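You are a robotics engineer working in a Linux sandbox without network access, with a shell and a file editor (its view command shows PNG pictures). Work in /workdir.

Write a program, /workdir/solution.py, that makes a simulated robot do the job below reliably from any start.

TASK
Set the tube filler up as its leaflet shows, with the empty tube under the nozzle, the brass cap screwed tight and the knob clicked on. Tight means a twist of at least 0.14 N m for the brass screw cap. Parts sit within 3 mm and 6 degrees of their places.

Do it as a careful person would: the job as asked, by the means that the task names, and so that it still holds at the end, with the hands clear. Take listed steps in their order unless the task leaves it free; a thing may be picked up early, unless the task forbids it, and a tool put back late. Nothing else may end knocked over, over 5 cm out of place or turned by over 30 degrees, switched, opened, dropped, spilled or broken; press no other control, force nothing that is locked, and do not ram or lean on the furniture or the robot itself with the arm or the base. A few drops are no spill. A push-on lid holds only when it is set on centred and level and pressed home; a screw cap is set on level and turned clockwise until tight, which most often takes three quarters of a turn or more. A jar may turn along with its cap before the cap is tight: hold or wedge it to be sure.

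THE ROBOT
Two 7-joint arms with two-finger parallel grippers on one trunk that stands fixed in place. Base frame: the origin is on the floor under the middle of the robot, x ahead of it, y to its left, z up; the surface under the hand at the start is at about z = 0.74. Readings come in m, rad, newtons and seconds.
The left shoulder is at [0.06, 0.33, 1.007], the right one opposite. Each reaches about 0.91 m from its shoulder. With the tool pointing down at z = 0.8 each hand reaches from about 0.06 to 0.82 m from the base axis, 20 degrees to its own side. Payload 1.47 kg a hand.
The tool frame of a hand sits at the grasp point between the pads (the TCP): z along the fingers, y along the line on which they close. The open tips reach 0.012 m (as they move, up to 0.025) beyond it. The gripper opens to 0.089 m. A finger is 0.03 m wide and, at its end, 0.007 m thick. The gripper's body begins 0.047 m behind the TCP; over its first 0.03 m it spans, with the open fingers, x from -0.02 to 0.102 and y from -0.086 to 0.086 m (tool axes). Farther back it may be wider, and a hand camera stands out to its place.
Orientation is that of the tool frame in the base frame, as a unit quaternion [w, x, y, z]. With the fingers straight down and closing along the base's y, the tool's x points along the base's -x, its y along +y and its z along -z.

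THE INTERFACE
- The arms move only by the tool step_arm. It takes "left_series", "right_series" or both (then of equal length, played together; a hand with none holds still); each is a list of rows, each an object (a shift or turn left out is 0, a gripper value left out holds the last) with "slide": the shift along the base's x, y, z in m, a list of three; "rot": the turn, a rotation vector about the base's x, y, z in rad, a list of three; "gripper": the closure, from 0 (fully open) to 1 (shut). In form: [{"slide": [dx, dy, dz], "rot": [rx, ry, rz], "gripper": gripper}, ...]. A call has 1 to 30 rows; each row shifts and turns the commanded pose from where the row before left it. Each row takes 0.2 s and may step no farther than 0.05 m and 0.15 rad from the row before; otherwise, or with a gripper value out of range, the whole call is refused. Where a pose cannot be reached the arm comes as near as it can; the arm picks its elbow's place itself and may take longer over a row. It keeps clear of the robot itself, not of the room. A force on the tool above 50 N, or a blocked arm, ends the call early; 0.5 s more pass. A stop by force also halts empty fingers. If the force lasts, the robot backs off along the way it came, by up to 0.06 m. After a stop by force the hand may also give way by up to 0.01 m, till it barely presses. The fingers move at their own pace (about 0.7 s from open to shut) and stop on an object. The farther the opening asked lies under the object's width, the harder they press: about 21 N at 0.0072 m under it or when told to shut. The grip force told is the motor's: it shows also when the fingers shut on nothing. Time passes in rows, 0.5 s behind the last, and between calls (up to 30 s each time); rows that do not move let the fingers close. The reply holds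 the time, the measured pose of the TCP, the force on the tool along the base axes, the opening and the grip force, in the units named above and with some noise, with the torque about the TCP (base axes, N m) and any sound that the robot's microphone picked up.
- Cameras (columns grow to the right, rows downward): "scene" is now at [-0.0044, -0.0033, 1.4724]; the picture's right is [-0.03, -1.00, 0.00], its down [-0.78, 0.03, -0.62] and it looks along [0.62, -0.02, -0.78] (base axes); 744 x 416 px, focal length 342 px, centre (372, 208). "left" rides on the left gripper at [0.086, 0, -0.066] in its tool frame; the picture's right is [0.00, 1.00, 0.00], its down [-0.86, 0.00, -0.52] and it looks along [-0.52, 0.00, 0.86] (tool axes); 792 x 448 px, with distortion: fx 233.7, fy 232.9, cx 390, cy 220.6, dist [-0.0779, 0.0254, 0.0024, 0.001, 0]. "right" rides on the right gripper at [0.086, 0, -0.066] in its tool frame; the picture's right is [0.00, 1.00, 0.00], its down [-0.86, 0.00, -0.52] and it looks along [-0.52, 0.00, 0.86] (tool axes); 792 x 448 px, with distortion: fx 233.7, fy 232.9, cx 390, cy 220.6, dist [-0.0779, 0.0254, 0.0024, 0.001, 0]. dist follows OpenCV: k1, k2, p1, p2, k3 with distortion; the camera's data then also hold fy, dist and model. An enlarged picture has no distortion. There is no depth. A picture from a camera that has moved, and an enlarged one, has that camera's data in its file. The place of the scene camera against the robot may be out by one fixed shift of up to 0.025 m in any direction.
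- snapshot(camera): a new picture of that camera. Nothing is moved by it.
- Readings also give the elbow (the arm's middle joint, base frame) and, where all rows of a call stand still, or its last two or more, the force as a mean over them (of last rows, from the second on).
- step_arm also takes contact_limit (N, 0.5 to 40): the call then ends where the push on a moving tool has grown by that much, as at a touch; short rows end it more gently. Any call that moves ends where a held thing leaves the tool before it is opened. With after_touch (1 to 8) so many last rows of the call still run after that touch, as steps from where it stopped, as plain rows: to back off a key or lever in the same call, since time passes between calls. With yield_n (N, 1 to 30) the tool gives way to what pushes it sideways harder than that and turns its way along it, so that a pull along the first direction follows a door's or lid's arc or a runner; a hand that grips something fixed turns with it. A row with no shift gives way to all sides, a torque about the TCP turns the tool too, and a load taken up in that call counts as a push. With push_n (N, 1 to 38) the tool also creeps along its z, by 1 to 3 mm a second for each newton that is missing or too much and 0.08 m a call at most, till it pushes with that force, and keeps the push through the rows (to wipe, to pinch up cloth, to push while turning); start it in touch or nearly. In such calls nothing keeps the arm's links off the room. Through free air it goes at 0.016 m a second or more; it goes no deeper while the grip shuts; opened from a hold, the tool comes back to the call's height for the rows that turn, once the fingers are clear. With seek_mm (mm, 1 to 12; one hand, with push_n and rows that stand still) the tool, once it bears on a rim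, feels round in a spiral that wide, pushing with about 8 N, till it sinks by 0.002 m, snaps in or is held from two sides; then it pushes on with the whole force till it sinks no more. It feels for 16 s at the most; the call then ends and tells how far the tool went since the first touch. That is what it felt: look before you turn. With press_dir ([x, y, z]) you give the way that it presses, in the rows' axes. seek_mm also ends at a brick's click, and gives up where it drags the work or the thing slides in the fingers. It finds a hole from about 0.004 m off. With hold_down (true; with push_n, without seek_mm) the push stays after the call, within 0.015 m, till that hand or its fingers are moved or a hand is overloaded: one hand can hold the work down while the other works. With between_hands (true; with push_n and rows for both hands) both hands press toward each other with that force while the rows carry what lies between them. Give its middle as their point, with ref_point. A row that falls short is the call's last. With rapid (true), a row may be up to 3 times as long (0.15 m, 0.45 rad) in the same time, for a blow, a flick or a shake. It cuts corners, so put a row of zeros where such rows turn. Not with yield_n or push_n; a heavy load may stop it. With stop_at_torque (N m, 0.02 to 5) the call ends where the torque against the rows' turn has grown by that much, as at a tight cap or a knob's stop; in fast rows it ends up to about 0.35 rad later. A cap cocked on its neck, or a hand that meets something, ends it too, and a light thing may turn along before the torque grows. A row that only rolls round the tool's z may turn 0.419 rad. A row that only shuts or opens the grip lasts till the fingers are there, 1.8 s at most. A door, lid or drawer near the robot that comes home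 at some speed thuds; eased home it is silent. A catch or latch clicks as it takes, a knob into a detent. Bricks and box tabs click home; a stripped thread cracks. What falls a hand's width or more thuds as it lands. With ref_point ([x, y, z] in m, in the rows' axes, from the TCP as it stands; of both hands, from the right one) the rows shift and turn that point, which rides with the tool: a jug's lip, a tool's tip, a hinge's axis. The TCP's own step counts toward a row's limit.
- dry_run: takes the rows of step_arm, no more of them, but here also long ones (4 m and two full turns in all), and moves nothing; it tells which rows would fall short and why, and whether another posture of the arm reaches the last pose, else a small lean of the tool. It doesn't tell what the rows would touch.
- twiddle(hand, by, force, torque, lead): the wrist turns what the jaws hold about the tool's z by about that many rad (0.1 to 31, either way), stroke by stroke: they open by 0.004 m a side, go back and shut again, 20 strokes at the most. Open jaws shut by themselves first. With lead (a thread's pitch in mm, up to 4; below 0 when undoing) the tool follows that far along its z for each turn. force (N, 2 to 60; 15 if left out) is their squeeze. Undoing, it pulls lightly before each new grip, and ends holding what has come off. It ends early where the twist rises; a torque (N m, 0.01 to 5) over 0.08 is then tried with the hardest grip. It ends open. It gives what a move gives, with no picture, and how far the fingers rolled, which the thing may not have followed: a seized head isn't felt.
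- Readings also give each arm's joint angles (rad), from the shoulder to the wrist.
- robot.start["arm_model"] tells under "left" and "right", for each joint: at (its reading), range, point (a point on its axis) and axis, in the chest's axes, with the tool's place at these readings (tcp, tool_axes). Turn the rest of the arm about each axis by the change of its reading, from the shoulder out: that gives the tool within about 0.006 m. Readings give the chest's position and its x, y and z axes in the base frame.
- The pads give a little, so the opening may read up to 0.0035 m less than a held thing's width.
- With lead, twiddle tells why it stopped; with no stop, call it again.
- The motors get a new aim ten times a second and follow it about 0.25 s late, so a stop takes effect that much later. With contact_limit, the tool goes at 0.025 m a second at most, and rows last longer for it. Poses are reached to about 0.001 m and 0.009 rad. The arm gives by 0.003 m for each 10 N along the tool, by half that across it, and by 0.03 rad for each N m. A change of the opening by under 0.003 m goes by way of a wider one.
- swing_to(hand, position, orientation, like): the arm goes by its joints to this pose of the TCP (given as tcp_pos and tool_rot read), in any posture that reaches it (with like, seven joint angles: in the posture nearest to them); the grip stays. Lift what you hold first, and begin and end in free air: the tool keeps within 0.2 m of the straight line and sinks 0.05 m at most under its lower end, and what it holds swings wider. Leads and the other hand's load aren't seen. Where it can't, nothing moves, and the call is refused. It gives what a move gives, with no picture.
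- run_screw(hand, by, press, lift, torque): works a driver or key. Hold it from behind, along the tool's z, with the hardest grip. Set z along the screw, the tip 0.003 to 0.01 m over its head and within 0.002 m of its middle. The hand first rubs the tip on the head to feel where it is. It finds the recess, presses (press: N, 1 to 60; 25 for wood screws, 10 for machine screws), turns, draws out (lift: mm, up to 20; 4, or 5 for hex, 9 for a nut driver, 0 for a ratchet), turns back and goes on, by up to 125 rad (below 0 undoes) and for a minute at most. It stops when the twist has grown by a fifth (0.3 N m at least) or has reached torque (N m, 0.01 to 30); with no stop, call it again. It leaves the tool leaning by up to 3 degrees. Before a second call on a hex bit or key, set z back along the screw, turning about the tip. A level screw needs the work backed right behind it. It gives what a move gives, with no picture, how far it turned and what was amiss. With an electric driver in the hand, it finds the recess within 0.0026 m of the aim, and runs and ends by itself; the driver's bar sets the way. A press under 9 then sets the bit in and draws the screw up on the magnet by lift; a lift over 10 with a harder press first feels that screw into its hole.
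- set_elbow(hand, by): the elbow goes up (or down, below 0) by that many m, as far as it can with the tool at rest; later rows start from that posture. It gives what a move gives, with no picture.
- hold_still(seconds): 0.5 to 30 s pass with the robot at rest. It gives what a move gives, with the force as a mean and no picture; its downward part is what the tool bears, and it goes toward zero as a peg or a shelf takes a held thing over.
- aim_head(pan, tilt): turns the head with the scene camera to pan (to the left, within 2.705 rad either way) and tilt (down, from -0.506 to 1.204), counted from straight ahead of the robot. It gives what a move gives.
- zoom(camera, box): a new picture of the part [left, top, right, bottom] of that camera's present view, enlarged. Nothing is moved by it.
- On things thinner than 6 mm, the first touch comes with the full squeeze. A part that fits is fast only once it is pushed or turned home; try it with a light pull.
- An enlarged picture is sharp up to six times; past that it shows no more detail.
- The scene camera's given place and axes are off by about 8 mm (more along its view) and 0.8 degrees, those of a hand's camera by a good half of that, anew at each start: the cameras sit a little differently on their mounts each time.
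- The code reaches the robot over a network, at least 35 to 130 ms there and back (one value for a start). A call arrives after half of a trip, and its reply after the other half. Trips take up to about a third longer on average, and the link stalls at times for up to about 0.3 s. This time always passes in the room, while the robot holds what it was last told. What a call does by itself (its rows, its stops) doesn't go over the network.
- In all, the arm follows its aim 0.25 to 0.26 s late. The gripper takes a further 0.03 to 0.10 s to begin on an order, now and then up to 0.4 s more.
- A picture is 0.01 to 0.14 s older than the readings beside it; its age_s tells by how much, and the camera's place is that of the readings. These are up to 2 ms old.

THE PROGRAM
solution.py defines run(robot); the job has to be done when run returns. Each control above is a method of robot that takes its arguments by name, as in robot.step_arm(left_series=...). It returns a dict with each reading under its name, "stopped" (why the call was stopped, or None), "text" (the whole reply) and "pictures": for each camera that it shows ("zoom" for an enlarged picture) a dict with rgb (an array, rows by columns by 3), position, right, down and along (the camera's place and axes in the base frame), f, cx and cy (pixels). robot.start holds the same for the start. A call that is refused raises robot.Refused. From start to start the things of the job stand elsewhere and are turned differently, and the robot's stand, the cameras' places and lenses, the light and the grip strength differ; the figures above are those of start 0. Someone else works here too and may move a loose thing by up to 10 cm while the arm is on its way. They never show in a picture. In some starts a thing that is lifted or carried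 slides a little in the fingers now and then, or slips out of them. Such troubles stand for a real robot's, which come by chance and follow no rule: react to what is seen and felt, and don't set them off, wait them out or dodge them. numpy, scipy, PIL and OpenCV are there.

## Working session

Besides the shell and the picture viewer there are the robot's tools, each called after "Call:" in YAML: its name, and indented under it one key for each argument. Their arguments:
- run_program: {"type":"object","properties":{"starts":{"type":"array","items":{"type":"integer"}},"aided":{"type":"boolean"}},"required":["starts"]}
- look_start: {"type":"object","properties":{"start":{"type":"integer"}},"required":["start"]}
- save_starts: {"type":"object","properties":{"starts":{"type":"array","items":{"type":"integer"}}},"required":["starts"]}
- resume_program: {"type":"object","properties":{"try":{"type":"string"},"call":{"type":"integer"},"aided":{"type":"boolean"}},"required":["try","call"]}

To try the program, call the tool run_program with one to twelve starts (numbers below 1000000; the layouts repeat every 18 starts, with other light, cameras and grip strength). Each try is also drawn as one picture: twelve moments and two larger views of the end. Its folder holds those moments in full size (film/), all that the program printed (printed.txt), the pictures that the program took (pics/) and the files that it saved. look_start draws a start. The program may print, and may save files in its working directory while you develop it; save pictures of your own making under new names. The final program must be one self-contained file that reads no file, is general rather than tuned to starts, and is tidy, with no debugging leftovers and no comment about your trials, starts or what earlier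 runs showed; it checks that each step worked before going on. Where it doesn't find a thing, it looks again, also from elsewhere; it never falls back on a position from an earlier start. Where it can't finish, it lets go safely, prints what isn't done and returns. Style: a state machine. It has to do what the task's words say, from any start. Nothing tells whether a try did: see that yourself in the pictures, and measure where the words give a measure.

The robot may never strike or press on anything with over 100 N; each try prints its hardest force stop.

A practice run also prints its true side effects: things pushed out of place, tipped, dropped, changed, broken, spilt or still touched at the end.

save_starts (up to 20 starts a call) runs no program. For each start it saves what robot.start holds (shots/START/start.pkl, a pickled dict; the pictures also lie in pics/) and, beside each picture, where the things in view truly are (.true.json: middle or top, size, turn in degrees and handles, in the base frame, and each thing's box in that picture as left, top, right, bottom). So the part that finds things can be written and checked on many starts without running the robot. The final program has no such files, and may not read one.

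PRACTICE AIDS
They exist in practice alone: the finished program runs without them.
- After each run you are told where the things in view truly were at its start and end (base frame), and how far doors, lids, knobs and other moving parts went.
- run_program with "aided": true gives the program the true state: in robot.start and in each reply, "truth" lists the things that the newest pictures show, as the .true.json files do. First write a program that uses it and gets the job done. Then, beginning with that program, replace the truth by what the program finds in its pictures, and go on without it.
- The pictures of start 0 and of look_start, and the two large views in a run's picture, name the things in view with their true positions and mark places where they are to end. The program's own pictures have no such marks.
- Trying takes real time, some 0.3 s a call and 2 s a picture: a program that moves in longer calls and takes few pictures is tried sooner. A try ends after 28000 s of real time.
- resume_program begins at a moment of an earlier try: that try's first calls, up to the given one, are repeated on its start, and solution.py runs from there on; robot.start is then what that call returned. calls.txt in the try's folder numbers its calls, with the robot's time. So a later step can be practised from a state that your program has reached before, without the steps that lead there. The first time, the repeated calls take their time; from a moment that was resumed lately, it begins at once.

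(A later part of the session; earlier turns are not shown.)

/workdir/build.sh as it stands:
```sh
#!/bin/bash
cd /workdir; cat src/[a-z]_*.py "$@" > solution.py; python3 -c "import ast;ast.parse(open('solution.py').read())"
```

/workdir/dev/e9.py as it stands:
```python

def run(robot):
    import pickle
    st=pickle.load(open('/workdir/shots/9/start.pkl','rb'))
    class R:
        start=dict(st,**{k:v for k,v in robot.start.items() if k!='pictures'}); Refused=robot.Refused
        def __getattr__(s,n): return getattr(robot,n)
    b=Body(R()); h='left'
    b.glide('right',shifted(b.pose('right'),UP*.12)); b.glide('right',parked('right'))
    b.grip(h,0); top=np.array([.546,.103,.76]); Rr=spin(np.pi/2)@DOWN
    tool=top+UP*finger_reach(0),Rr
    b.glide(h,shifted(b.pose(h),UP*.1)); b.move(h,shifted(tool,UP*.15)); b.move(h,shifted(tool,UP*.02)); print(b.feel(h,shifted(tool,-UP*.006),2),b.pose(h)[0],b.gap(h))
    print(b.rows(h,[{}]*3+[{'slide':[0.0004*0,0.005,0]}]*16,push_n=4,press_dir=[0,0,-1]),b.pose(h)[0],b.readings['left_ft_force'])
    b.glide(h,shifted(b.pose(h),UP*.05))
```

```bash
cd /workdir && sed -n 380,710p src/e_job.py
```

```text
        if len(views) < 3:
            raise Trouble(f"the {hand} camera shows too little of the base")
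        rows = np.vstack([np.c_[-view.R, np.eye(3)[:, :2]] for view in views])
        rough = np.linalg.lstsq(rows, np.ravel(sightings - UP * TABLE_Z), rcond=None)[0]

        def scene(x):
            for view in views:
                view.remount(x[:6])
            return [(view, BASE, (np.r_[x[6:8], TABLE_Z], spin(x[8])), ()) for view in views]

        x = fit(scene, np.r_[rough[:3], 0, 0, 0, rough[3:], yaw_of(room.where[BASE][1])],
                [3 * MM] * 3 + [0.01] * 3 + [3 * MM, 3 * MM, 0.02], [8, 6, 5, 4, 3, 3, 2, 2, 1.5, 1.5])
        if min(score(*item) for item in scene(x)) < CLEARLY_SEEN:
            raise Trouble(f"the {hand} camera's views of the base do not agree")
        body.mounts[hand] = x[:6]
        return scene(x)[0][2]

    def may_be_at(self, view, thing, pose):
        """Whether the thing stood about there earlier, or the head camera's picture has changed there since."""
        earlier = self.earlier_places.get(thing)
        if earlier is None or length(thing.middle(pose) - thing.middle(earlier)) < 0.03:
            return True
        uv = view.project(placed(thing.core, pose))
        return view.sample(view.changed_since(self.earlier_view), uv[None]).mean() > 0.4

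    def locate(self, view, things):
        """Finds these things standing upright, so that no two claim the same spot."""
        room, options = self.room, {}
        for thing in things:
            room.where.pop(thing, None)
        for thing in things:
            if thing is not TUBE:
                stances = thing.stances(TABLE_Z + YOKE_STAND * (thing is YOKE), [0])
                others = [(t, pose) for t, pose in room.where.items() if t is not TUBE]
                options[thing] = [f for f in search(view, thing, stances, WORK_AREA, blockers=room.blockers())
                                  if f[0] > SEEN and not clashes(thing, f[1], others)
                                  and self.may_be_at(view, thing, f[1])]
        best = 0, {}
        clearest_first = sorted(options, key=lambda thing: -sum(f[0] for f in options[thing][:1]))
        for order in (list(options), list(options)[::-1], clearest_first):
            total, chosen = 0, {}
            for thing in order:
                for fit_score, pose in options[thing]:
                    if not clashes(thing, pose, chosen.items()):
                        total, chosen[thing] = total + fit_score, pose
                        break
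            best = max(best, (total, chosen), key=lambda b: b[0])
        room.where.update(best[1])
        if RACK in best[1] and TUBE not in self.upset:
            room.where[TUBE] = compose(room.where[RACK], TUBE_IN_RACK)

    def still_there(self, view, thing):
        """Whether the picture shows the thing where it stood, or cannot tell."""
        if thing not in self.room.where:
            return False
        pose, others = self.room.where[thing], self.room.blockers(thing)
        if view.blocked(placed(thing.skin[::15], pose), others).mean() > 0.4:
            return True
        return scores(view, thing, pose, lattice(*around((0, 0), 9 * MM), MM), MM, others).max() > 0.33

    def matches(self, view, area, least):
        """Poses of the part that fit this picture, however it lies, the best first."""
        room, part = self.room, self.part
        others, seat, tilts = room.blockers(), room.seat(part), {0, *part.rests}
        found = search(view, part, part.stances(TABLE_Z, tilts), area, keep=8, blockers=others)
        for thing, level in ((BASE, YOKE_STAND), (BATTENS, YOKE_STAND), (YOKE, YOKE.seat + YOKE.height)):
            if thing in room.where and (thing is not YOKE or YOKE in self.fitted):
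                found += search(view, part, part.stances(TABLE_Z + level, tilts),
                                around(room.where[thing][0], 0.06), keep=2, blockers=others)
        found = [f for f in found if not clashes(part, f[1], room.where.items())]
        found.append((scores(view, part, seat, lattice(*around((0, 0), 3 * MM), MM), MM, others).max() + 0.1, seat))
        return [pose for fit_score, pose in sorted(found, key=lambda f: -f[0]) if fit_score > least]

    def changes(self, view):
        """The part set upright on each spot where the picture has changed for no known reason, the largest first."""
        known = view.covered_by([*self.room.where.items(), *self.earlier_places.items()])
        _, _, stats, middles = cv2.connectedComponentsWithStats(view.changed_since(self.earlier_view) * (1 - known))
        sizes = stats[:, cv2.CC_STAT_AREA]
        spots = view.on_plane(middles[[i for i in np.argsort(-sizes) if i and sizes[i] > 120]], TABLE_Z + 0.015)
        clear_of_arms = spots[spots[:, 0] > 0.2 + 0.2 * abs(spots[:, 1])]
        return [shifted(self.part.resting(np.eye(3), TABLE_Z), spot * (1, 1, 0)) for spot in clear_of_arms]

    def hints(self):
        """Poses where the part may lie: first by the head camera, then from close by all over the bench."""
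        body, room, part = self.body, self.room, self.part
        view = self.overview()
        poses = [pose for pose in self.matches(view, REACH_AREA, 0.3) if self.may_be_at(view, part, pose)]
        changes = self.changes(view)
        yield from poses[:2] + changes[:3] + poses[2:4]
        behind = room.where[BASE][0] * (1, 1, 0) + (0.1, 0, 0)
        for spot in [behind, *sorted(lattice((0.32, 0.72), (-0.6, 0.8), 0.2), key=lambda s: length(s - behind))]:
            points = lattice(*around(spot, 0.1), 0.05) + UP * TABLE_Z
            for hand, tool in room.outlooks(points, 0.26)[:1]:
                self.go(hand, tool)
                yield from self.matches(body.look(hand, points, 0.05), around(spot, 0.14), SEEN)[:1]

    def likely_places(self):
        """The hints, without those at a spot that has been tried."""
        tried = []
        for pose in self.hints():
            middle = self.part.middle(pose)
            if all(length(middle - earlier) > 0.02 for earlier in tried):
                tried.append(middle)
                yield pose

    def confirm(self, view, believed):
        """The part's pose from a close view if it stands upright about where it is believed; else None."""
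        part, others = self.part, self.room.blockers(self.part)
        stance = shifted(believed, believed[0] * (-1, -1, 0))
        for fit_score, pose in search(view, part, [stance], around(believed[0], 0.02), 1, 2 * MM, others):
            free = settle([view], part, pose, [3 * MM] * 3 + [0.1, 0.1, 0], 3 * MM, others)
            free_score = score(view, part, free, others)
            if tilt_of(free) > 0.08 or abs(free[0][2] - pose[0][2]) > 5 * MM:
                return pose if fit_score > max(CLEARLY_SEEN, free_score - 0.05) else None
            if max(fit_score, free_score) > 0.45:
                return pose
        return None

    def recognise(self, views, believed):
        """The part's pose, however it lies, from close views of the place where it is believed; or None."""
        room, part = self.room, self.part
        others, middle, level = room.blockers(part), part.middle(believed), part.lowest(believed)

        def rated(pose):
            each = [score(view, part, pose, others) for view in views]
            possible = self.in_place(pose) or part.lowest(pose) > TABLE_Z - 3 * MM and not clashes(
                part, pose, [other for other in room.where.items() if other[0] is not RACK or tilt_of(pose) > 0.1])
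            return possible * (np.mean(each) + max(each) + min(each)) / 3, pose

        def refined(pose):
            return self.squared(views, settle(views, part, pose, [3 * MM] * 3 + [0.15] * 3, 3 * MM, others), others)

        found = [rated(refined(believed))]
        levels = [level] + [z for z in (TABLE_Z, TABLE_Z + YOKE_STAND) if abs(z - level) > 4 * MM]
        slants = np.radians((25, 50, 70, 110, 130, 155) if part.round else (20, 45, 90))
        for tilts, enough in (({0, *part.rests}, 0.68), (slants, CLEARLY_SEEN + 0.05)):
            for (i, view), z in product(enumerate(views), levels):
                if max(f[0] for f in found) > enough:
                    break
                for _, pose in search(view, part, part.stances(z, tilts), around(middle, 0.04), 3, 2 * MM, others):
                    depths = unit(part.middle(pose) - view.eye) * np.arange(-0.03, 0.031, 0.002)[:, None]
                    deeper = depths[scores(views[i - 1], part, pose, depths, 3 * MM, others).argmax()]
                    found.append(rated(refined(shifted(pose, deeper * (len(views) > 1)))))
        top = max(f[0] for f in found)
        if top < (0.3 if self.in_place(believed) and self.in_place(max(found, key=lambda f: f[0])[1]) else SEEN):
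            return None
        poses = [pose for rating, pose in found if rating > 0.85 * top]
        if part in (SOCKET, CAP):
            poses += [part.upended(pose) for pose in poses]
        pose = max(poses, key=lambda p: sum(evidence(view, part, p, others) for view in views))
        if part is BARREL:
            return max(pose, part.upended(pose), key=lambda p: max(thread_shows(view, p, others) for view in views))
        return part.upended(pose) if part is YOKE and tilt_of(pose) > np.pi / 2 else pose

    def squared(self, views, pose, others):
        """The pose set exactly on the resting tilt and the level that it is close to, if there are such."""
        part, axis = self.part, pose[1][:, 2]
        tilt = min((0, *part.rests), key=lambda t: abs(t - tilt_of(pose)))
        if abs(tilt - tilt_of(pose)) > 0.045:
            return pose
        if part.round:
            yaw = np.arctan2(axis[1], axis[0]) if np.sin(tilt) > 0.1 else 0
        else:
            yaw = yaw_of(pose[1])
        R = spin(yaw) @ turn([0, tilt, 0])
        pose = part.middle(pose) - R[:, 2] * part.height / 2, R
        levels = TABLE_Z + np.array([0, YOKE_STAND, TUBE_IN_RACK[0][2] * (part is TUBE)])
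        drop = min(levels - part.lowest(pose), key=abs)
        level = abs(drop) < 1.5 * MM
        turns = not part.round or np.sin(tilt) > 0.1
        return settle(views, part, shifted(pose, UP * drop * level),
                      [2 * MM, 2 * MM, 2 * MM * (not level), 0, 0, 0.05 * turns], 1.5 * MM, others)

    def in_place(self, pose):
        seat = self.room.seat(self.part)
        off = pose[0] - seat[0]
        askew = 0 if self.part.round else abs(np.sin(yaw_of(pose[1]) - yaw_of(seat[1])))
        return length(off[:2]) < 2.6 * MM and -6 * MM < off[2] < 2.6 * MM and max(tilt_of(pose), askew) < 0.07

    def held_pose(self, view, tool, may_turn):
        """The held part's pose in this view; it counts as having slid or turned only if that fits clearly better."""
        part, grasp, others = self.part, self.grasp, self.room.blockers()

        def rated(pose, depth, turning, handicap):
            spread = [2 * MM, 0.7 * MM, depth, 0.005, turning, 0.005]
            pose = settle([view], part, pose, spread, 1.5 * MM, others, tool[1])
            return score(view, part, pose, others) - handicap, pose

        known = compose(tool, grasp.held)
        found = [rated(known, 0, 0.02 * may_turn, 0)]
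        drops = -UP * np.arange(-6, 20)[:, None] * MM
        for pose in (known, compose(tool, grasp.taken)):
            slid = shifted(pose, drops[scores(view, part, pose, drops, 1.5 * MM, others).argmax()])
            found.append(rated(slid, 2 * MM, 0.02 * may_turn, 0.04))
        if may_turn and max(f[0] for f in found) < CLEARLY_SEEN:
            slides = lattice(*around((0, 0), 0.015), 1.5 * MM)[:, [0, 2, 1]] @ tool[1].T
            pinch = placed(UP * part.grip, known)
            for angle in np.arange(-1.2, 1.21, 0.12):
                R = turn(tool[1][:, 1] * angle)
                turned = pinch + R @ (known[0] - pinch), R @ known[1]
                slid = shifted(turned, slides[scores(view, part, turned, slides, 1.5 * MM, others).argmax()])
                found.append(rated(slid, 3 * MM, 0.04, 0.1 + 0.1 * abs(angle)))
        rating, pose = max(found, key=lambda f: f[0])
        return pose if rating > 0.3 else known

    def sight(self, may_turn=True):
        """Measures how the part sits in the fingers; returns where the filler shows, off its known place."""
        body, room, part, grasp = self.body, self.room, self.part, self.grasp
        body.rest()
        tool = body.pose(grasp.hand)
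        pose, seat = compose(tool, grasp.held), room.seat(part)
        at_filler = length((pose[0] - seat[0])[:2]) < 0.02
        points = [placed(part.skin[::7], pose)] + [seat[0] + lattice(*around((0, 0), 0.025), 0.05)] * at_filler
        view = body.look(grasp.hand, np.vstack(points), 0.012)
        pose = self.held_pose(view, tool, may_turn)
        grasp.held = compose(invert(tool), pose)
        if not at_filler:
            return np.zeros(3)

        def scene(shift):
            return [(view, thing, shifted(room.where[thing], shift), [(part.solids, pose)] + room.blockers(thing))
                    for thing in (BASE, *self.fitted)]

        return fit(scene, np.zeros(3), [0.7 * MM] * 3, [6, 4, 3, 2, 1.5]) * (1, 1, 0)

    # ---- moving things

    def go(self, hand, tool):
        """Takes the hand to a pose, with the other one out of the way unless it holds the barrel."""
        body = self.body
        for other in SIDE:
            if other != hand and not body.squeezes(other):
                self.park(other)
        load = (body.carried[hand], self.grasp.held) if hand in body.carried else None
        if body.miss(hand, tool) < 0.015:
            body.move(hand, tool)
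        else:
            body.travel(hand, *self.room.way(hand, tool, load))

    def park(self, hand):
        body = self.body
        if body.miss(hand, parked(hand)) > 0.02:
            body.travel(hand, *self.room.way(hand, parked(hand)))
            if np.abs(body.joints(hand) - body.arms[hand].solve(parked(hand))).max() > 0.25:
                body.swing(hand, parked(hand))

    def park_both(self):
        for hand in SIDE:
            self.park(hand)

    def reach_round(self, part, grasp, look=True):
        """Brings the open fingers round the part, and centres them on it as seen from there."""
        body, room, hand = self.body, self.room, grasp.hand
        if abs(body.gap(hand) - grasp.opening) > 2 * MM:
            body.grip(hand, grasp.opening)
        self.go(hand, backed_off(grasp.tool))
        if body.feel(hand, between(grasp.tool, backed_off(grasp.tool), 0.4), 4) or body.feel(hand, grasp.tool, 4):
            raise Trouble(f"something is in the way at the {part.name}")
        if look:
            before, others = room.where[part], room.blockers(part)
            view = body.look(hand, placed(part.skin[::7], before), 0.01)
            turns = not part.round or np.sin(tilt_of(before)) > 0.1
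            pose = settle([view], part, before, [2 * MM, 2 * MM, 0, 0, 0, 0.03 * turns], 2 * MM, others)
            if score(view, part, pose, others) < 0.25:
                raise Trouble(f"the {part.name} is not between the fingers")
            room.where[part] = pose
            grasp.tool = compose(pose, invert(grasp.held))
        if body.miss(hand, grasp.tool) > 0.6 * MM:
            body.feel(hand, grasp.tool, 4)

    def tool_at(self, height):
        """The tool's pose that holds the part so high above its place."""
        return compose(shifted(self.goal, UP * height), invert(self.grasp.held))

    def height(self):
        """How high the held part is above its place."""
        return compose(self.body.pose(self.grasp.hand), self.grasp.held)[0][2] - self.goal[0][2]

    def probe(self, goal):
        """Tries the part at this goal, from just above the opening."""
        self.goal = goal
        self.body.feel(self.grasp.hand, self.tool_at(self.part.entry - self.part.seat + 0.004), 8)
        return self.lower()

    def seek(self, radius):
        """Lets the part slide round on what it rests on, and lowers it again."""
        self.body.rows(self.grasp.hand, [{}] * 10, push_n=8, seek_mm=radius / MM, press_dir=[0, 0, -1])
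        return self.lower()

    def lower(self):
        """Lowers the part for as long as it goes on sinking; tells whether it then rests in its place."""
        limit, touched = 5, False
        for _ in range(10):
            before = self.height()
            aim = before - 0.025 if before > 0.03 else -0.008
            touched = self.body.feel(self.grasp.hand, self.tool_at(aim), limit)
            if self.height() < (1.5 * MM if touched else -6 * MM) or touched and self.height() > before - 0.7 * MM:
                break
            limit = 7 if touched else limit
        if not -5 * MM < self.height() < self.part.ledge / 2:
            self.sight(may_turn=False)
        return touched and -5 * MM < self.height() < self.part.ledge / 2

    def let_go(self, hand):
        """Opens the fingers and draws them back."""
        body = self.body
        if body.squeezes(hand) or hand in body.carried:
            body.grip(hand, min(body.gap(hand) + 0.012, FULL_GAP))
        body.expect_free(hand, body.glide(hand, backed_off(body.pose(hand)), 0.01))

    def steepest_first(self):
        return sorted(SIDE, key=lambda hand: self.body.pose(hand)[1][2, 2])

    def clear(self, hand):
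        """Lowers what the hand holds straight down till it touches, lets go and parks the hand."""
        body = self.body
        if hand in body.carried:
            tool = body.pose(hand)
            body.feel(hand, shifted(tool, UP * (TABLE_Z - tool[0][2])), 4)
            self.room.where[self.part] = compose(body.pose(hand), self.grasp.held)
        if body.miss(hand, parked(hand)) > 0.02:
            self.let_go(hand)
            self.park(hand)


def run(robot):
    Job(robot).run()
```

```bash
cd /workdir && ./build.sh dev/e9.py && cat dev/trace.py dev/drops.py && cat dev/tools.py
```

```text
# ================= development tracing (not part of the final program)
import pickle, time, traceback, functools
LOG=open('log.txt','w'); np.set_printoptions(precision=2,suppress=True,linewidth=220)
JOB=[None]; VIEWS=[]; STATE=['']; NC=[0]
def log(*a): print(*a,file=LOG,flush=True)
def ps(p): return 'None' if p is None else f"{p[0]*1000} tilt {np.degrees(tilt_of(p)):.1f} az {np.degrees(np.arctan2(p[1][1,2],p[1][0,2]) if np.sin(tilt_of(p))>.1 else yaw_of(p[1])):.0f}"
_call=Body.call
def call(self,name,**k):
    NC[0]+=1
    try: return _call(self,name,**k)
    finally:
        r=self.readings
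        if name not in('zoom','snapshot'):
            hs=[h for h in SIDE if h+'_series' in k or k.get('hand')==h]
            extra=[l[:90] for l in r['text'].split('\n') if not l.startswith(('left','right','chest','head ','clock'))]
            opts={a:b for a,b in k.items() if a in('contact_limit','push_n','seek_mm','by')}
            for h in hs: log(f"      #{NC[0]} {r['clock']} {name} {h[0]} n{len(k.get(h+'_series',[]))}",opts or '',np.array(r[h+'_tcp_pos'])*1000,'F',r[h+'_ft_force'],'gap',r[h+'_finger_gap'],r[h+'_grasp_force'],'q',np.round(self.joints(h)[2:],1),extra or '')
            if name=='twiddle': log('   twiddle keys',[(a,r[a]) for a in r if not a.startswith(('left','right','chest','head ','text','pictures'))])
Body.call=call
class Rec: pass
_zoom=Body.zoom
def zoom(self,camera,box):
    v=_zoom(self,camera,box); j=JOB[0]; r=Rec(); r.v,r.items,r.cam=v,[],camera
    r.name=f"v{len(VIEWS):03d}_{STATE[0]}_{j.part.name.split()[-1] if j.part else ''}"; v.rec=r
    r.d=dict(rgb=v.rgb,f=v.f,cx=v.centre[0]+.5,cy=v.centre[1]+.5,camera=camera,call=NC[0],tool=self.pose(camera) if camera in SIDE else None,gap=self.gap(camera) if camera in SIDE else None,where={t.name:p for t,p in j.room.where.items()})
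    r.where=dict(j.room.where); VIEWS.append(r); return v
Body.zoom=zoom
def flush():
    for r in VIEWS:
        if r.v is None: continue
        v=r.v; img=v.rgb.copy(); where=r.where if r.cam in SIDE else JOB[0].room.where
        for th,pose in r.items or list(where.items()):
            p,t,seen=outline(v,th,pose,48,[(o.solids,q) for o,q in where.items() if o is not th])
            for u in np.round(v.project(p[seen])).astype(int): img[u[1],u[0]]=(0,255,0)
        cv2.putText(img,r.name,(5,15),0,.5,(255,255,0)); cv2.imwrite(r.name+'.jpg',img[...,::-1],[1,92])
        pickle.dump(dict(r.d,pose=(v.eye,v.R),items=[(t.name,p) for t,p in r.items]),open(r.name+'.pkl','wb')); r.v=r.d=None
def dump(j):
    N=lambda t: t and t.name
    return dict(where={t.name:p for t,p in j.room.where.items()},clutter=j.room.clutter.astype(np.float32),mounts=j.body.mounts,cal=j.calibrated,fitted=[t.name for t in j.fitted],upset=[t.name for t in j.upset],
        first={t.name:p for t,p in j.earlier_places.items()},box=j.bench_box,tight=j.cap_tight,part=N(j.part),grasp=j.grasp and dict(j.grasp.__dict__),goal=j.goal,carried={h:p.name for h,p in j.body.carried.items()})
def traced(name,after=None):
    f=getattr(Job,name)
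    @functools.wraps(f)
    def g(self,*a,**k):
        JOB[0]=self
        if not after:
            flush(); STATE[0]=name; log(f"== {name} {self.part and self.part.name} #{NC[0]} t={self.body.readings['clock']} cpu={time.process_time():.0f}")
            pickle.dump(dump(self),open(f'state_{NC[0]:04d}_{name}.pkl','wb'))
        try: r=f(self,*a,**k)
        except Trouble as t:
            if not after: log('!! TROUBLE',t)
            raise
        if after: after(self,r,*a)
        return r
    setattr(Job,name,g)
for n in 'find_base calibrate choose survey examine look_for study plan_grasp take carry insert press_on release accept put_aside tighten recover give_up finish'.split(): traced(n)
sc=lambda j,v,p,t=None: round(score(v,t or j.part,p,j.room.blockers(t or j.part)),2)
def a_rec(j,r,views,bel):
    for v in views: v.rec.items.append((j.part,r or bel))
    log('   recognise',[v.rec.name[:4] for v in views],r and [sc(j,v,r) for v in views],ps(r),'believed',ps(bel))
traced('recognise',a_rec)
def a_conf(j,r,v,bel):
    v.rec.items.append((j.part,r or bel)); log('   confirm',v.rec.name[:4],r and sc(j,v,r),ps(r),'believed',ps(bel))
traced('confirm',a_conf)
def a_sight(j,r):
    v=VIEWS[-1].v; p=compose(j.body.pose(j.grasp.hand),j.grasp.held); v.rec.items+=[(j.part,p)]+[(t,shifted(j.room.where[t],r)) for t in [BASE]+j.fitted]
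    log('   sight',v.rec.name[:4],sc(j,v,p),'held',j.grasp.held[0]*1000,'slid',(j.grasp.held[0]-j.grasp.taken[0])*1000,'pose',ps(p),'stack',r*1000)
traced('sight',a_sight)
traced('lower',lambda j,r: log('   lower',r,'height %.1f'%(j.height()*1000),(compose(j.body.pose(j.grasp.hand),j.grasp.held)[0]-j.goal[0])[:2]*1000))
traced('locate',lambda j,r,v,things: things and log('   locate',v.rec.name[:4],{t.name.split()[-1]:(j.room.where[t][0]*1000).round().tolist()+[round(score(v,t,j.room.where[t]),2)] if t in j.room.where else None for t in things}))
traced('matches',lambda j,r,v,*a: log('   matches',v.rec.name[:4],[(ps(p),sc(j,v,p)) for p in r[:4]]))
traced('changes',lambda j,r,v,*a: log('   changes',[(p[0]*1000).round() for p in r[:5]]))
traced('calibrate_hand',lambda j,r,h: log('   calibrated',h,ps(r),j.body.mounts[h]*1000))
def a_in(j,r,p):
    if STATE[0]=='release':
        v=VIEWS[-1].v; v.rec.items.append((j.part,p)); log('   placed',v.rec.name[:4],r,sc(j,v,p),(p[0]-j.room.seat(j.part)[0])*1000,'tilt %.1f'%np.degrees(tilt_of(p)))
traced('in_place',a_in)
def a_reach(j,r,part,g,*a):
    v=VIEWS[-1].v
    if v: v.rec.items.append((part,j.room.where[part]))
    log('   reached',part.name,g.hand,'kind',g.kind,'lean %.2f'%angle_between(g.tool[1][:,2],-UP),'yaw %.2f'%yaw_of(g.tool[1]@DOWN),'merit %.1f'%g.merit,ps(j.room.where[part]),v and sc(j,v,j.room.where[part],part),'held',g.held[0]*1000)
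traced('reach_round',a_reach)
def run(robot):
    j=Job(robot); JOB[0]=j
    try: j.run()
    except Exception: log(traceback.format_exc()); print(traceback.format_exc()[-600:])
    flush(); log('END',j.body.readings['clock'],time.process_time(),{t.name:ps(p) for t,p in j.room.where.items() if t is CAP},dict(setbacks=sum(j.setbacks.values())))


# ================= development only: drops each part once, to practise the recovery
DROPPED=set(); SEED=[0]; DROP_PARTS=PARTS
_carry=Job.carry
def carry(self):
    part,body,g=self.part,self.body,self.grasp
    if part in DROPPED or part not in DROP_PARTS: return _carry(self)
    DROPPED.add(part); rng=np.random.default_rng([PARTS.index(part),SEED[0],int(abs(body.robot.start['left_tcp_pos'][0])*1e4),int(abs(body.robot.start['right_tcp_pos'][1])*1e4)])
    here=compose(body.pose(g.hand),g.held); seat=self.room.seat(part)
    for k in range(60):
        tilt=rng.uniform(0.4,1.3); a=rng.uniform(0,2*np.pi); R=turn([tilt*np.cos(a),tilt*np.sin(a),0])@here[1]
        t=rng.uniform(0.1,1.0); xy=(here[0]+(seat[0]-here[0])*t+rng.normal(0,.02,3))*(1,1,0)
        pose=shifted(part.resting(R,TABLE_Z+rng.uniform(.04,.1)+k*.003),xy); tool=compose(pose,invert(g.held))
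        q=body.arms[g.hand].solve(tool)
        if q is not None and self.room.leeway(g.hand,tool,self.room.cloud(),(part,g.held))>.02: break
    else: return _carry(self)
    self.go(g.hand,tool); log('   DROP',part.name,ps(pose))
    body.rows(g.hand,[{'gripper':float(np.clip(1-(part.width+.02)/FULL_GAP,0,1))}])
    body.call('hold_still',seconds=1.0)
carry.__name__='carry'; Job.carry=carry
import sys,pickle,time,json,glob; sys.path.insert(0,'/workdir')
import importlib,types
S=types.ModuleType('S'); sys.modules['S']=S
exec(compile(''.join(open(f).read() for f in sorted(glob.glob('/workdir/src/[a-z]_*.py'))),'/workdir/all.py','exec'),S.__dict__)
globals().update({k:v for k,v in S.__dict__.items() if not k.startswith('__')})
from PIL import Image
np.set_printoptions(precision=3,suppress=True,linewidth=200)
def truth(s):
    T={}
    for c in ['scene','left','right']:
        for t in json.load(open(f'/workdir/shots/{s%18}/pics/000_{c}.true.json'))['things']: T[t['name']]=np.array(t['centre'])
    T['empty tube']=T['empty paint tube']; T['base']=T['yoke']-[0.05,0.178,0]; T['rack']=T['empty tube']-[0,0.032,0]
    return T
def paint(img,view,thing,pose,col=(0,255,0),n=64,blockers=()):
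    p,t,seen=outline(view,thing,pose,n,blockers)
    for u in np.round(view.project(p[seen])).astype(int): img[u[1],u[0]]=col
    return img

import glob, os
BY={t.name:t for t in [BASE,RACK,BATTENS,*PARTS]}
def load(path,mount=None):
    """A saved view; with mount, remounted from the nominal camera pose."""
    d=pickle.load(open(path,'rb'))
    bl=[(fingers(d['gap'])+HAND_BODY,d['tool'])] if d['tool'] is not None else []
    v=View(d,d['pose'] if mount is None else compose(d['tool'],HAND_CAMERA),np.zeros(6) if mount is None else mount,bl)
    v.d=d; v.where={BY[k]:p for k,p in d['where'].items()}; v.name=os.path.basename(path)[:-4]
    return v
def state_at(run,call):
    fs=sorted(glob.glob(f'{run}/state_*.pkl')); f=[x for x in fs if int(os.path.basename(x)[6:10])<=call][-1]
    return pickle.load(open(f,'rb'))
def ps(p): return 'None' if p is None else f"{np.round(p[0]*1000,1)} tilt {np.degrees(tilt_of(p)):.1f} az {np.degrees(np.arctan2(p[1][1,2],p[1][0,2]) if np.sin(tilt_of(p))>.1 else yaw_of(p[1])):.0f}"
def draw(v,items,blockers=(),label=''):
    img=v.rgb.copy()
    for th,pose in items:
        p,t,seen=outline(v,th,pose,64,blockers)
        for u in np.round(v.project(p[seen])).astype(int): img[u[1],u[0]]=(0,255,0)
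    cv2.putText(img,label or getattr(v,'name',''),(5,15),0,.5,(255,255,0)); return img
def sheet(imgs,cols,path='/tmp/m.png',scale=1):
    imgs=[cv2.resize(cv2.resize(i,(792,448)),None,fx=scale,fy=scale,interpolation=cv2.INTER_AREA) for i in imgs]
    while len(imgs)%cols: imgs.append(imgs[0]*0)
    cv2.imwrite(path,np.vstack([np.hstack(imgs[i:i+cols]) for i in range(0,len(imgs),cols)])[...,::-1])
MOUNTS=pickle.load(open('/workdir/dev/mounts.pkl','rb'))
def loadc(path):
    run=os.path.dirname(path); cam=pickle.load(open(path,'rb'))['camera']
    return load(path,MOUNTS[run][cam]) if run in MOUNTS and cam in SIDE else load(path)
def job_at(path):
    """A Job restored from a state file (no robot)."""
    st=pickle.load(open(path,'rb')); n=int(os.path.dirname(path).split('start')[1])
    class R: start=pickle.load(open(f'/workdir/shots/{n%18}/start.pkl','rb'))
    j=Job(R); j.room.where={BY[k]:p for k,p in st['where'].items()}; j.room.clutter=st['clutter'].astype(float); j.body.mounts=st['mounts']
    j.fitted=[BY[k] for k in st['fitted']]; j.part=BY.get(st['part']); j.goal=st['goal']; j.grasp=st['grasp'] and Grasp(**st['grasp']); j.body.readings=dict(R.start)
    return j
def put_hand(j,hand,tool,gap):
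    x,y,z,w=Rotation.from_matrix(tool[1]).as_quat(); r=j.body.readings
    r[hand+'_tcp_pos']=tool[0]; r[hand+'_tool_rot']=[w,x,y,z]; r[hand+'_finger_gap']=gap; r[hand+'_joint angles']=j.body.arms[hand].solve(tool)
```

Call:
resume_program:
  try: "020_start27"
  call: 157

```text
start 27: the program ran to its end; ended at 425 s after 9 calls; force stops 0; side effects: none; picture: runs/021_start27/film.png
truly, at the start (base frame, m): tube socket middle [0.611, 0.235, 0.761], turned 87.0 degrees; empty paint tube middle [0.489, 0.152, 0.785], turned -90.0 degrees; yoke middle [0.584, 0.128, 0.756], turned -90.0 degrees; brass nozzle middle [0.677, 0.019, 0.76], turned -51.0 degrees; steel barrel middle [0.45, -0.183, 0.771], turned 7.0 degrees; piston middle [0.659, -0.111, 0.781], turned 2.0 degrees; brass screw cap middle [0.445, 0.005, 0.747], turned -83.0 degrees; palm knob middle [0.355, -0.239, 0.752], turned 30.0 degrees
truly, at the end (base frame, m): tube socket middle [0.534, -0.05, 0.775], turned 83.0 degrees; empty paint tube middle [0.547, 0.107, 0.749], turned -4.0 degrees; yoke middle [0.584, 0.129, 0.756], turned -90.0 degrees; brass nozzle middle [0.677, 0.019, 0.76], turned -51.0 degrees; steel barrel middle [0.45, -0.183, 0.771], turned 7.0 degrees; piston middle [0.659, -0.111, 0.781], turned 2.0 degrees; brass screw cap middle [0.445, 0.005, 0.747], turned -83.0 degrees; palm knob middle [0.355, -0.239, 0.752], turned 30.0 degrees; brass-gear roll middle [0.527, -0.43, 0.774], turned -90.0 degrees; two-gear roll middle [0.599, -0.425, 0.774], turned -90.0 degrees; leaflet middle [0.849, -0.148, 0.873], turned -87.0 degrees
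True [0.5463 0.1021 0.7952] 0.0002
None [0.5461 0.1831 0.7731] [-0.4, 0.3, 0.6]
```

```bash
cd /workdir && ls runs/021_start27 runs/021_start27/film && cat runs/021_start27/calls.txt | tail -12 && cat runs/021_start27/printed.txt
```

```text
runs/021_start27:
calls.txt
film
film.png
pics
printed.txt
solution.py

runs/021_start27/film:
00_0s.png
01_34s.png
02_51s.png
03_83s.png
04_105s.png
05_128s.png
06_156s.png
07_193s.png
08_230s.png
09_309s.png
10_365s.png
11_425s.png
155 404.6 s step_arm
156 405.7 s hold_still
157 405.8 s zoom
158 407.7 s step_arm
159 409.7 s step_arm
160 411.0 s step_arm
161 412.9 s step_arm
162 415.5 s step_arm
163 417.4 s step_arm
164 419.1 s step_arm
165 423.5 s step_arm
166 424.6 s step_arm
True [0.5463 0.1021 0.7952] 0.0002
None [0.5461 0.1831 0.7731] [-0.4, 0.3, 0.6]
```

View /workdir/runs/021_start27/film.png

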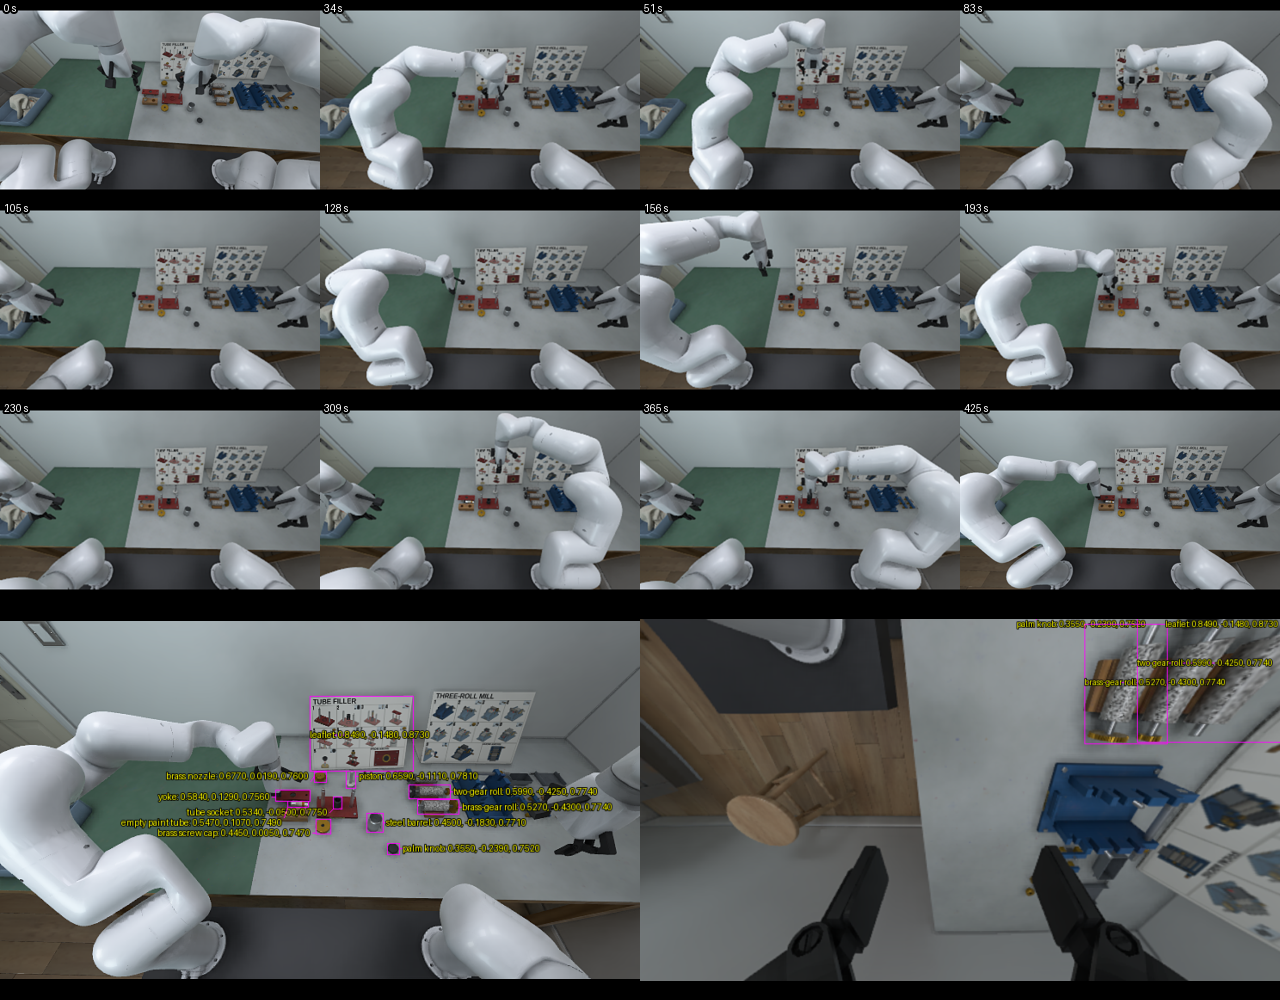

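```bash
cd /workdir && ./build.sh && for r in 27 28 30; do echo "--- $r"; grep -n "TROUBLE" runs/020_start$r/log.txt | head -8; ls runs/020_start$r/state_*plan_grasp* | head -4; done; grep -v "^      #" runs/020_start27/log.txt | sed -n 1,75p | cut -c1-260
```

```text
--- 27
154:!! TROUBLE there is no way to grasp the empty tube
170:!! TROUBLE there is no way to grasp the empty tube
185:!! TROUBLE there is no way to grasp the empty tube
200:!! TROUBLE there is no way to grasp the empty tube
215:!! TROUBLE there is no way to grasp the empty tube
229:!! TROUBLE there is no way to grasp the empty tube
246:!! TROUBLE there is no way to grasp the empty tube
261:!! TROUBLE there is no way to grasp the empty tube
runs/020_start27/state_0074_plan_grasp.pkl
runs/020_start27/state_0157_plan_grasp.pkl
runs/020_start27/state_0171_plan_grasp.pkl
runs/020_start27/state_0184_plan_grasp.pkl
--- 28
73:!! TROUBLE the tube socket is not between the fingers
337:!! TROUBLE the right hand was stopped in row 12 (right hand): the arm was blocked (hand on something outside); the commanded pose is now the measured one
377:!! TROUBLE the empty tube is nowhere to be seen
399:!! TROUBLE there is no way to grasp the empty tube
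477:!! TROUBLE there is no way to grasp the empty tube
494:!! TROUBLE there is no way to grasp the empty tube
510:!! TROUBLE there is no way to grasp the empty tube
526:!! TROUBLE there is no way to grasp the empty tube
runs/020_start28/state_0072_plan_grasp.pkl
runs/020_start28/state_0113_plan_grasp.pkl
runs/020_start28/state_0144_plan_grasp.pkl
runs/020_start28/state_0421_plan_grasp.pkl
--- 30
161:!! TROUBLE there is no way to grasp the empty tube
179:!! TROUBLE there is no way to grasp the empty tube
197:!! TROUBLE there is no way to grasp the empty tube
216:!! TROUBLE there is no way to grasp the empty tube
234:!! TROUBLE there is no way to grasp the empty tube
252:!! TROUBLE there is no way to grasp the empty tube
271:!! TROUBLE there is no way to grasp the empty tube
289:!! TROUBLE there is no way to grasp the empty tube
runs/020_start30/state_0071_plan_grasp.pkl
runs/020_start30/state_0167_plan_grasp.pkl
runs/020_start30/state_0183_plan_grasp.pkl
runs/020_start30/state_0199_plan_grasp.pkl
== find_base None #0 t=0.0 cpu=0
   locate v000 {'rack': [467.0, 105.0, 740.0, 0.75], 'socket': [591.0, 218.0, 740.0, 0.88], 'tube': [467.0, 137.0, 744.0, 0.31], 'yoke': [562.0, 111.0, 752.0, 0.85], 'nozzle': [653.0, 1.0, 740.0, 0.76], 'barrel': [424.0, -198.0, 740.0, 0.68], 'piston': [633.0,
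== calibrate None #6 t=7.4 cpu=13
   calibrated left [534.21 -49.8  740.  ] tilt 0.0 az 180 [-0.75  1.6   3.62 -1.22 -1.65 -1.3 ]
   calibrated right [534.02 -49.88 740.  ] tilt 0.0 az -180 [-3.46 -5.    1.92  6.49  1.91  1.34]
   locate v007 {'rack': [491.0, 121.0, 740.0, 0.75], 'socket': [615.0, 234.0, 740.0, 0.87], 'tube': [491.0, 153.0, 744.0, 0.31], 'yoke': [586.0, 127.0, 752.0, 0.85], 'nozzle': [676.0, 17.0, 740.0, 0.77], 'barrel': [448.0, -182.0, 740.0, 0.68], 'piston': [657.0
== choose None #38 t=96.0 cpu=38
== survey tube socket #38 t=96.0 cpu=38
== examine tube socket #39 t=96.0 cpu=38
   confirm v009 0.77 [610.66 235.01 740.  ] tilt 0.0 az 0 believed [614.69 233.7  740.  ] tilt 0.0 az 0
== take tube socket #44 t=114.9 cpu=38
   reached tube socket left kind () lean 0.00 yaw 1.57 merit 14.7 [610.56 235.12 740.  ] tilt 0.0 az 0 0.74 held [ 0.   0.  42.7]
   DROP tube socket [584.48  86.89 805.33] tilt 26.3 az -178
== recover tube socket #56 t=132.6 cpu=39
== choose tube socket #60 t=144.1 cpu=39
== survey tube socket #60 t=144.1 cpu=39
== look_for tube socket #61 t=144.1 cpu=39
   matches v012 [('[588.46  86.59 752.  ] tilt 0.0 az 0', 0.81), ('[588.33  86.76 794.  ] tilt 180.0 az 180', 0.74), ('[598.25  87.95 782.  ] tilt 180.0 az 180', 0.73)]
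   changes [array([580., 238., 740.]), array([638.,  90., 740.])]
== study tube socket #62 t=144.1 cpu=43
   recognise ['v013', 'v014'] [0.63, 0.68] [580.2   86.67 760.14] tilt 0.0 az 0 believed [588.46  86.59 752.  ] tilt 0.0 az 0
== plan_grasp tube socket #74 t=173.2 cpu=50
== take tube socket #74 t=173.2 cpu=51
   reached tube socket left kind ('left', np.float64(0.0), np.float64(0.011), 0, 0) lean 0.00 yaw -2.09 merit 24.5 [580.62  86.9  760.14] tilt 0.0 az 0 0.66 held [ 0.   0.  42.7]
== carry tube socket #86 t=206.1 cpu=52
   sight v016 0.74 held [-0.25  0.16 42.95] slid [-0.33  0.29  0.  ] pose [533.87 -50.19 777.25] tilt 0.3 az 0 stack [ 0.54 -0.26  0.  ]
== insert tube socket #91 t=212.6 cpu=52
   lower True height -0.1 [-0.72  0.16]
== release tube socket #93 t=216.5 cpu=52
   placed v017 True 0.61 [-0.22  0.15  0.05] tilt 0.2
== accept tube socket #97 t=220.8 cpu=52
== choose tube socket #100 t=230.4 cpu=52
== survey empty tube #100 t=230.4 cpu=52
== examine empty tube #101 t=230.4 cpu=53
   confirm v019 0.73 [488.93 151.59 744.  ] tilt 0.0 az -1 believed [491.26 152.85 744.  ] tilt 0.0 az -1
== take empty tube #106 t=241.2 cpu=54
   reached empty tube left kind () lean 0.00 yaw -2.09 merit 15.0 [488.65 151.14 744.  ] tilt 0.0 az -1 0.61 held [ 0.    0.   73.92]
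   DROP empty tube [510.09 115.52 842.07] tilt 27.2 az 79
== recover empty tube #117 t=259.2 cpu=54
== choose empty tube #120 t=268.9 cpu=54
== survey empty tube #120 t=268.9 cpu=54
== look_for empty tube #121 t=268.9 cpu=54
   matches v022 [('[ 767.82 -221.02  750.  ] tilt 90.0 az -11', 0.36), ('[ 893.58 -420.24  750.  ] tilt 90.0 az -17', 0.35), ('[ 775.56 -351.94  750.  ] tilt 90.0 az -17', 0.34), ('[ 864.21 -553.74  750.  ] tilt 90.0 az 123', 0.33)]
   changes []
   matches v023 []
   matches v024 []
   matches v025 [('[526.34  43.06 762.  ] tilt 90.0 az 89', 0.41), ('[526.07  54.71 750.  ] tilt 90.0 az 89', 0.4)]
== study empty tube #144 t=365.9 cpu=106
   recognise ['v026', 'v027'] [0.46, 0.52] [549.71 146.39 750.  ] tilt 90.0 az -95 believed [526.34  43.06 762.  ] tilt 90.0 az 89
== plan_grasp empty tube #157 t=405.7 cpu=155
!! TROUBLE there is no way to grasp the empty tube
== recover empty tube #157 t=405.7 cpu=158
== choose empty tube #161 t=449.7 cpu=158
== survey empty tube #161 t=449.7 cpu=158
== study empty tube #162 t=449.7 cpu=158
   recognise ['v029', 'v030'] [0.48, 0.4] [549.65 146.51 750.  ] tilt 90.0 az -95 believed [549.71 146.39 750.  ] tilt 90.0 az -95
== plan_grasp empty tube #171 t=467.9 cpu=206
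!! TROUBLE there is no way to grasp the empty tube
== recover empty tube #171 t=467.9 cpu=209
== choose empty tube #175 t=509.2 cpu=209
== survey empty tube #175 t=509.2 cpu=209
== study empty tube #176 t=509.2 cpu=209
   recognise ['v032', 'v033'] [0.52, 0.32] [547.11 147.35 752.9 ] tilt 93.9 az -92 believed [549.65 146.51 750.  ] tilt 90.0 az -95
== plan_grasp empty tube #184 t=526.5 cpu=256
!! TROUBLE there is no way to grasp the empty tube
== recover empty tube #184 t=526.5 cpu=258
== choose empty tube #188 t=567.8 cpu=258
== survey empty tube #188 t=567.8 cpu=258
== study empty tube #189 t=567.8 cpu=258
   recognise ['v035', 'v036'] [0.53, 0.28] [547.06 147.51 752.72] tilt 94.0 az -92 believed [547.11 147.35 752.9 ] tilt 93.9 az -92
== plan_grasp empty tube #197 t=585.2 cpu=305
!! TROUBLE there is no way to grasp the empty tube
== recover empty tube #197 t=585.2 cpu=308
== choose empty tube #201 t=626.6 cpu=308
== survey empty tube #201 t=626.6 cpu=308
```

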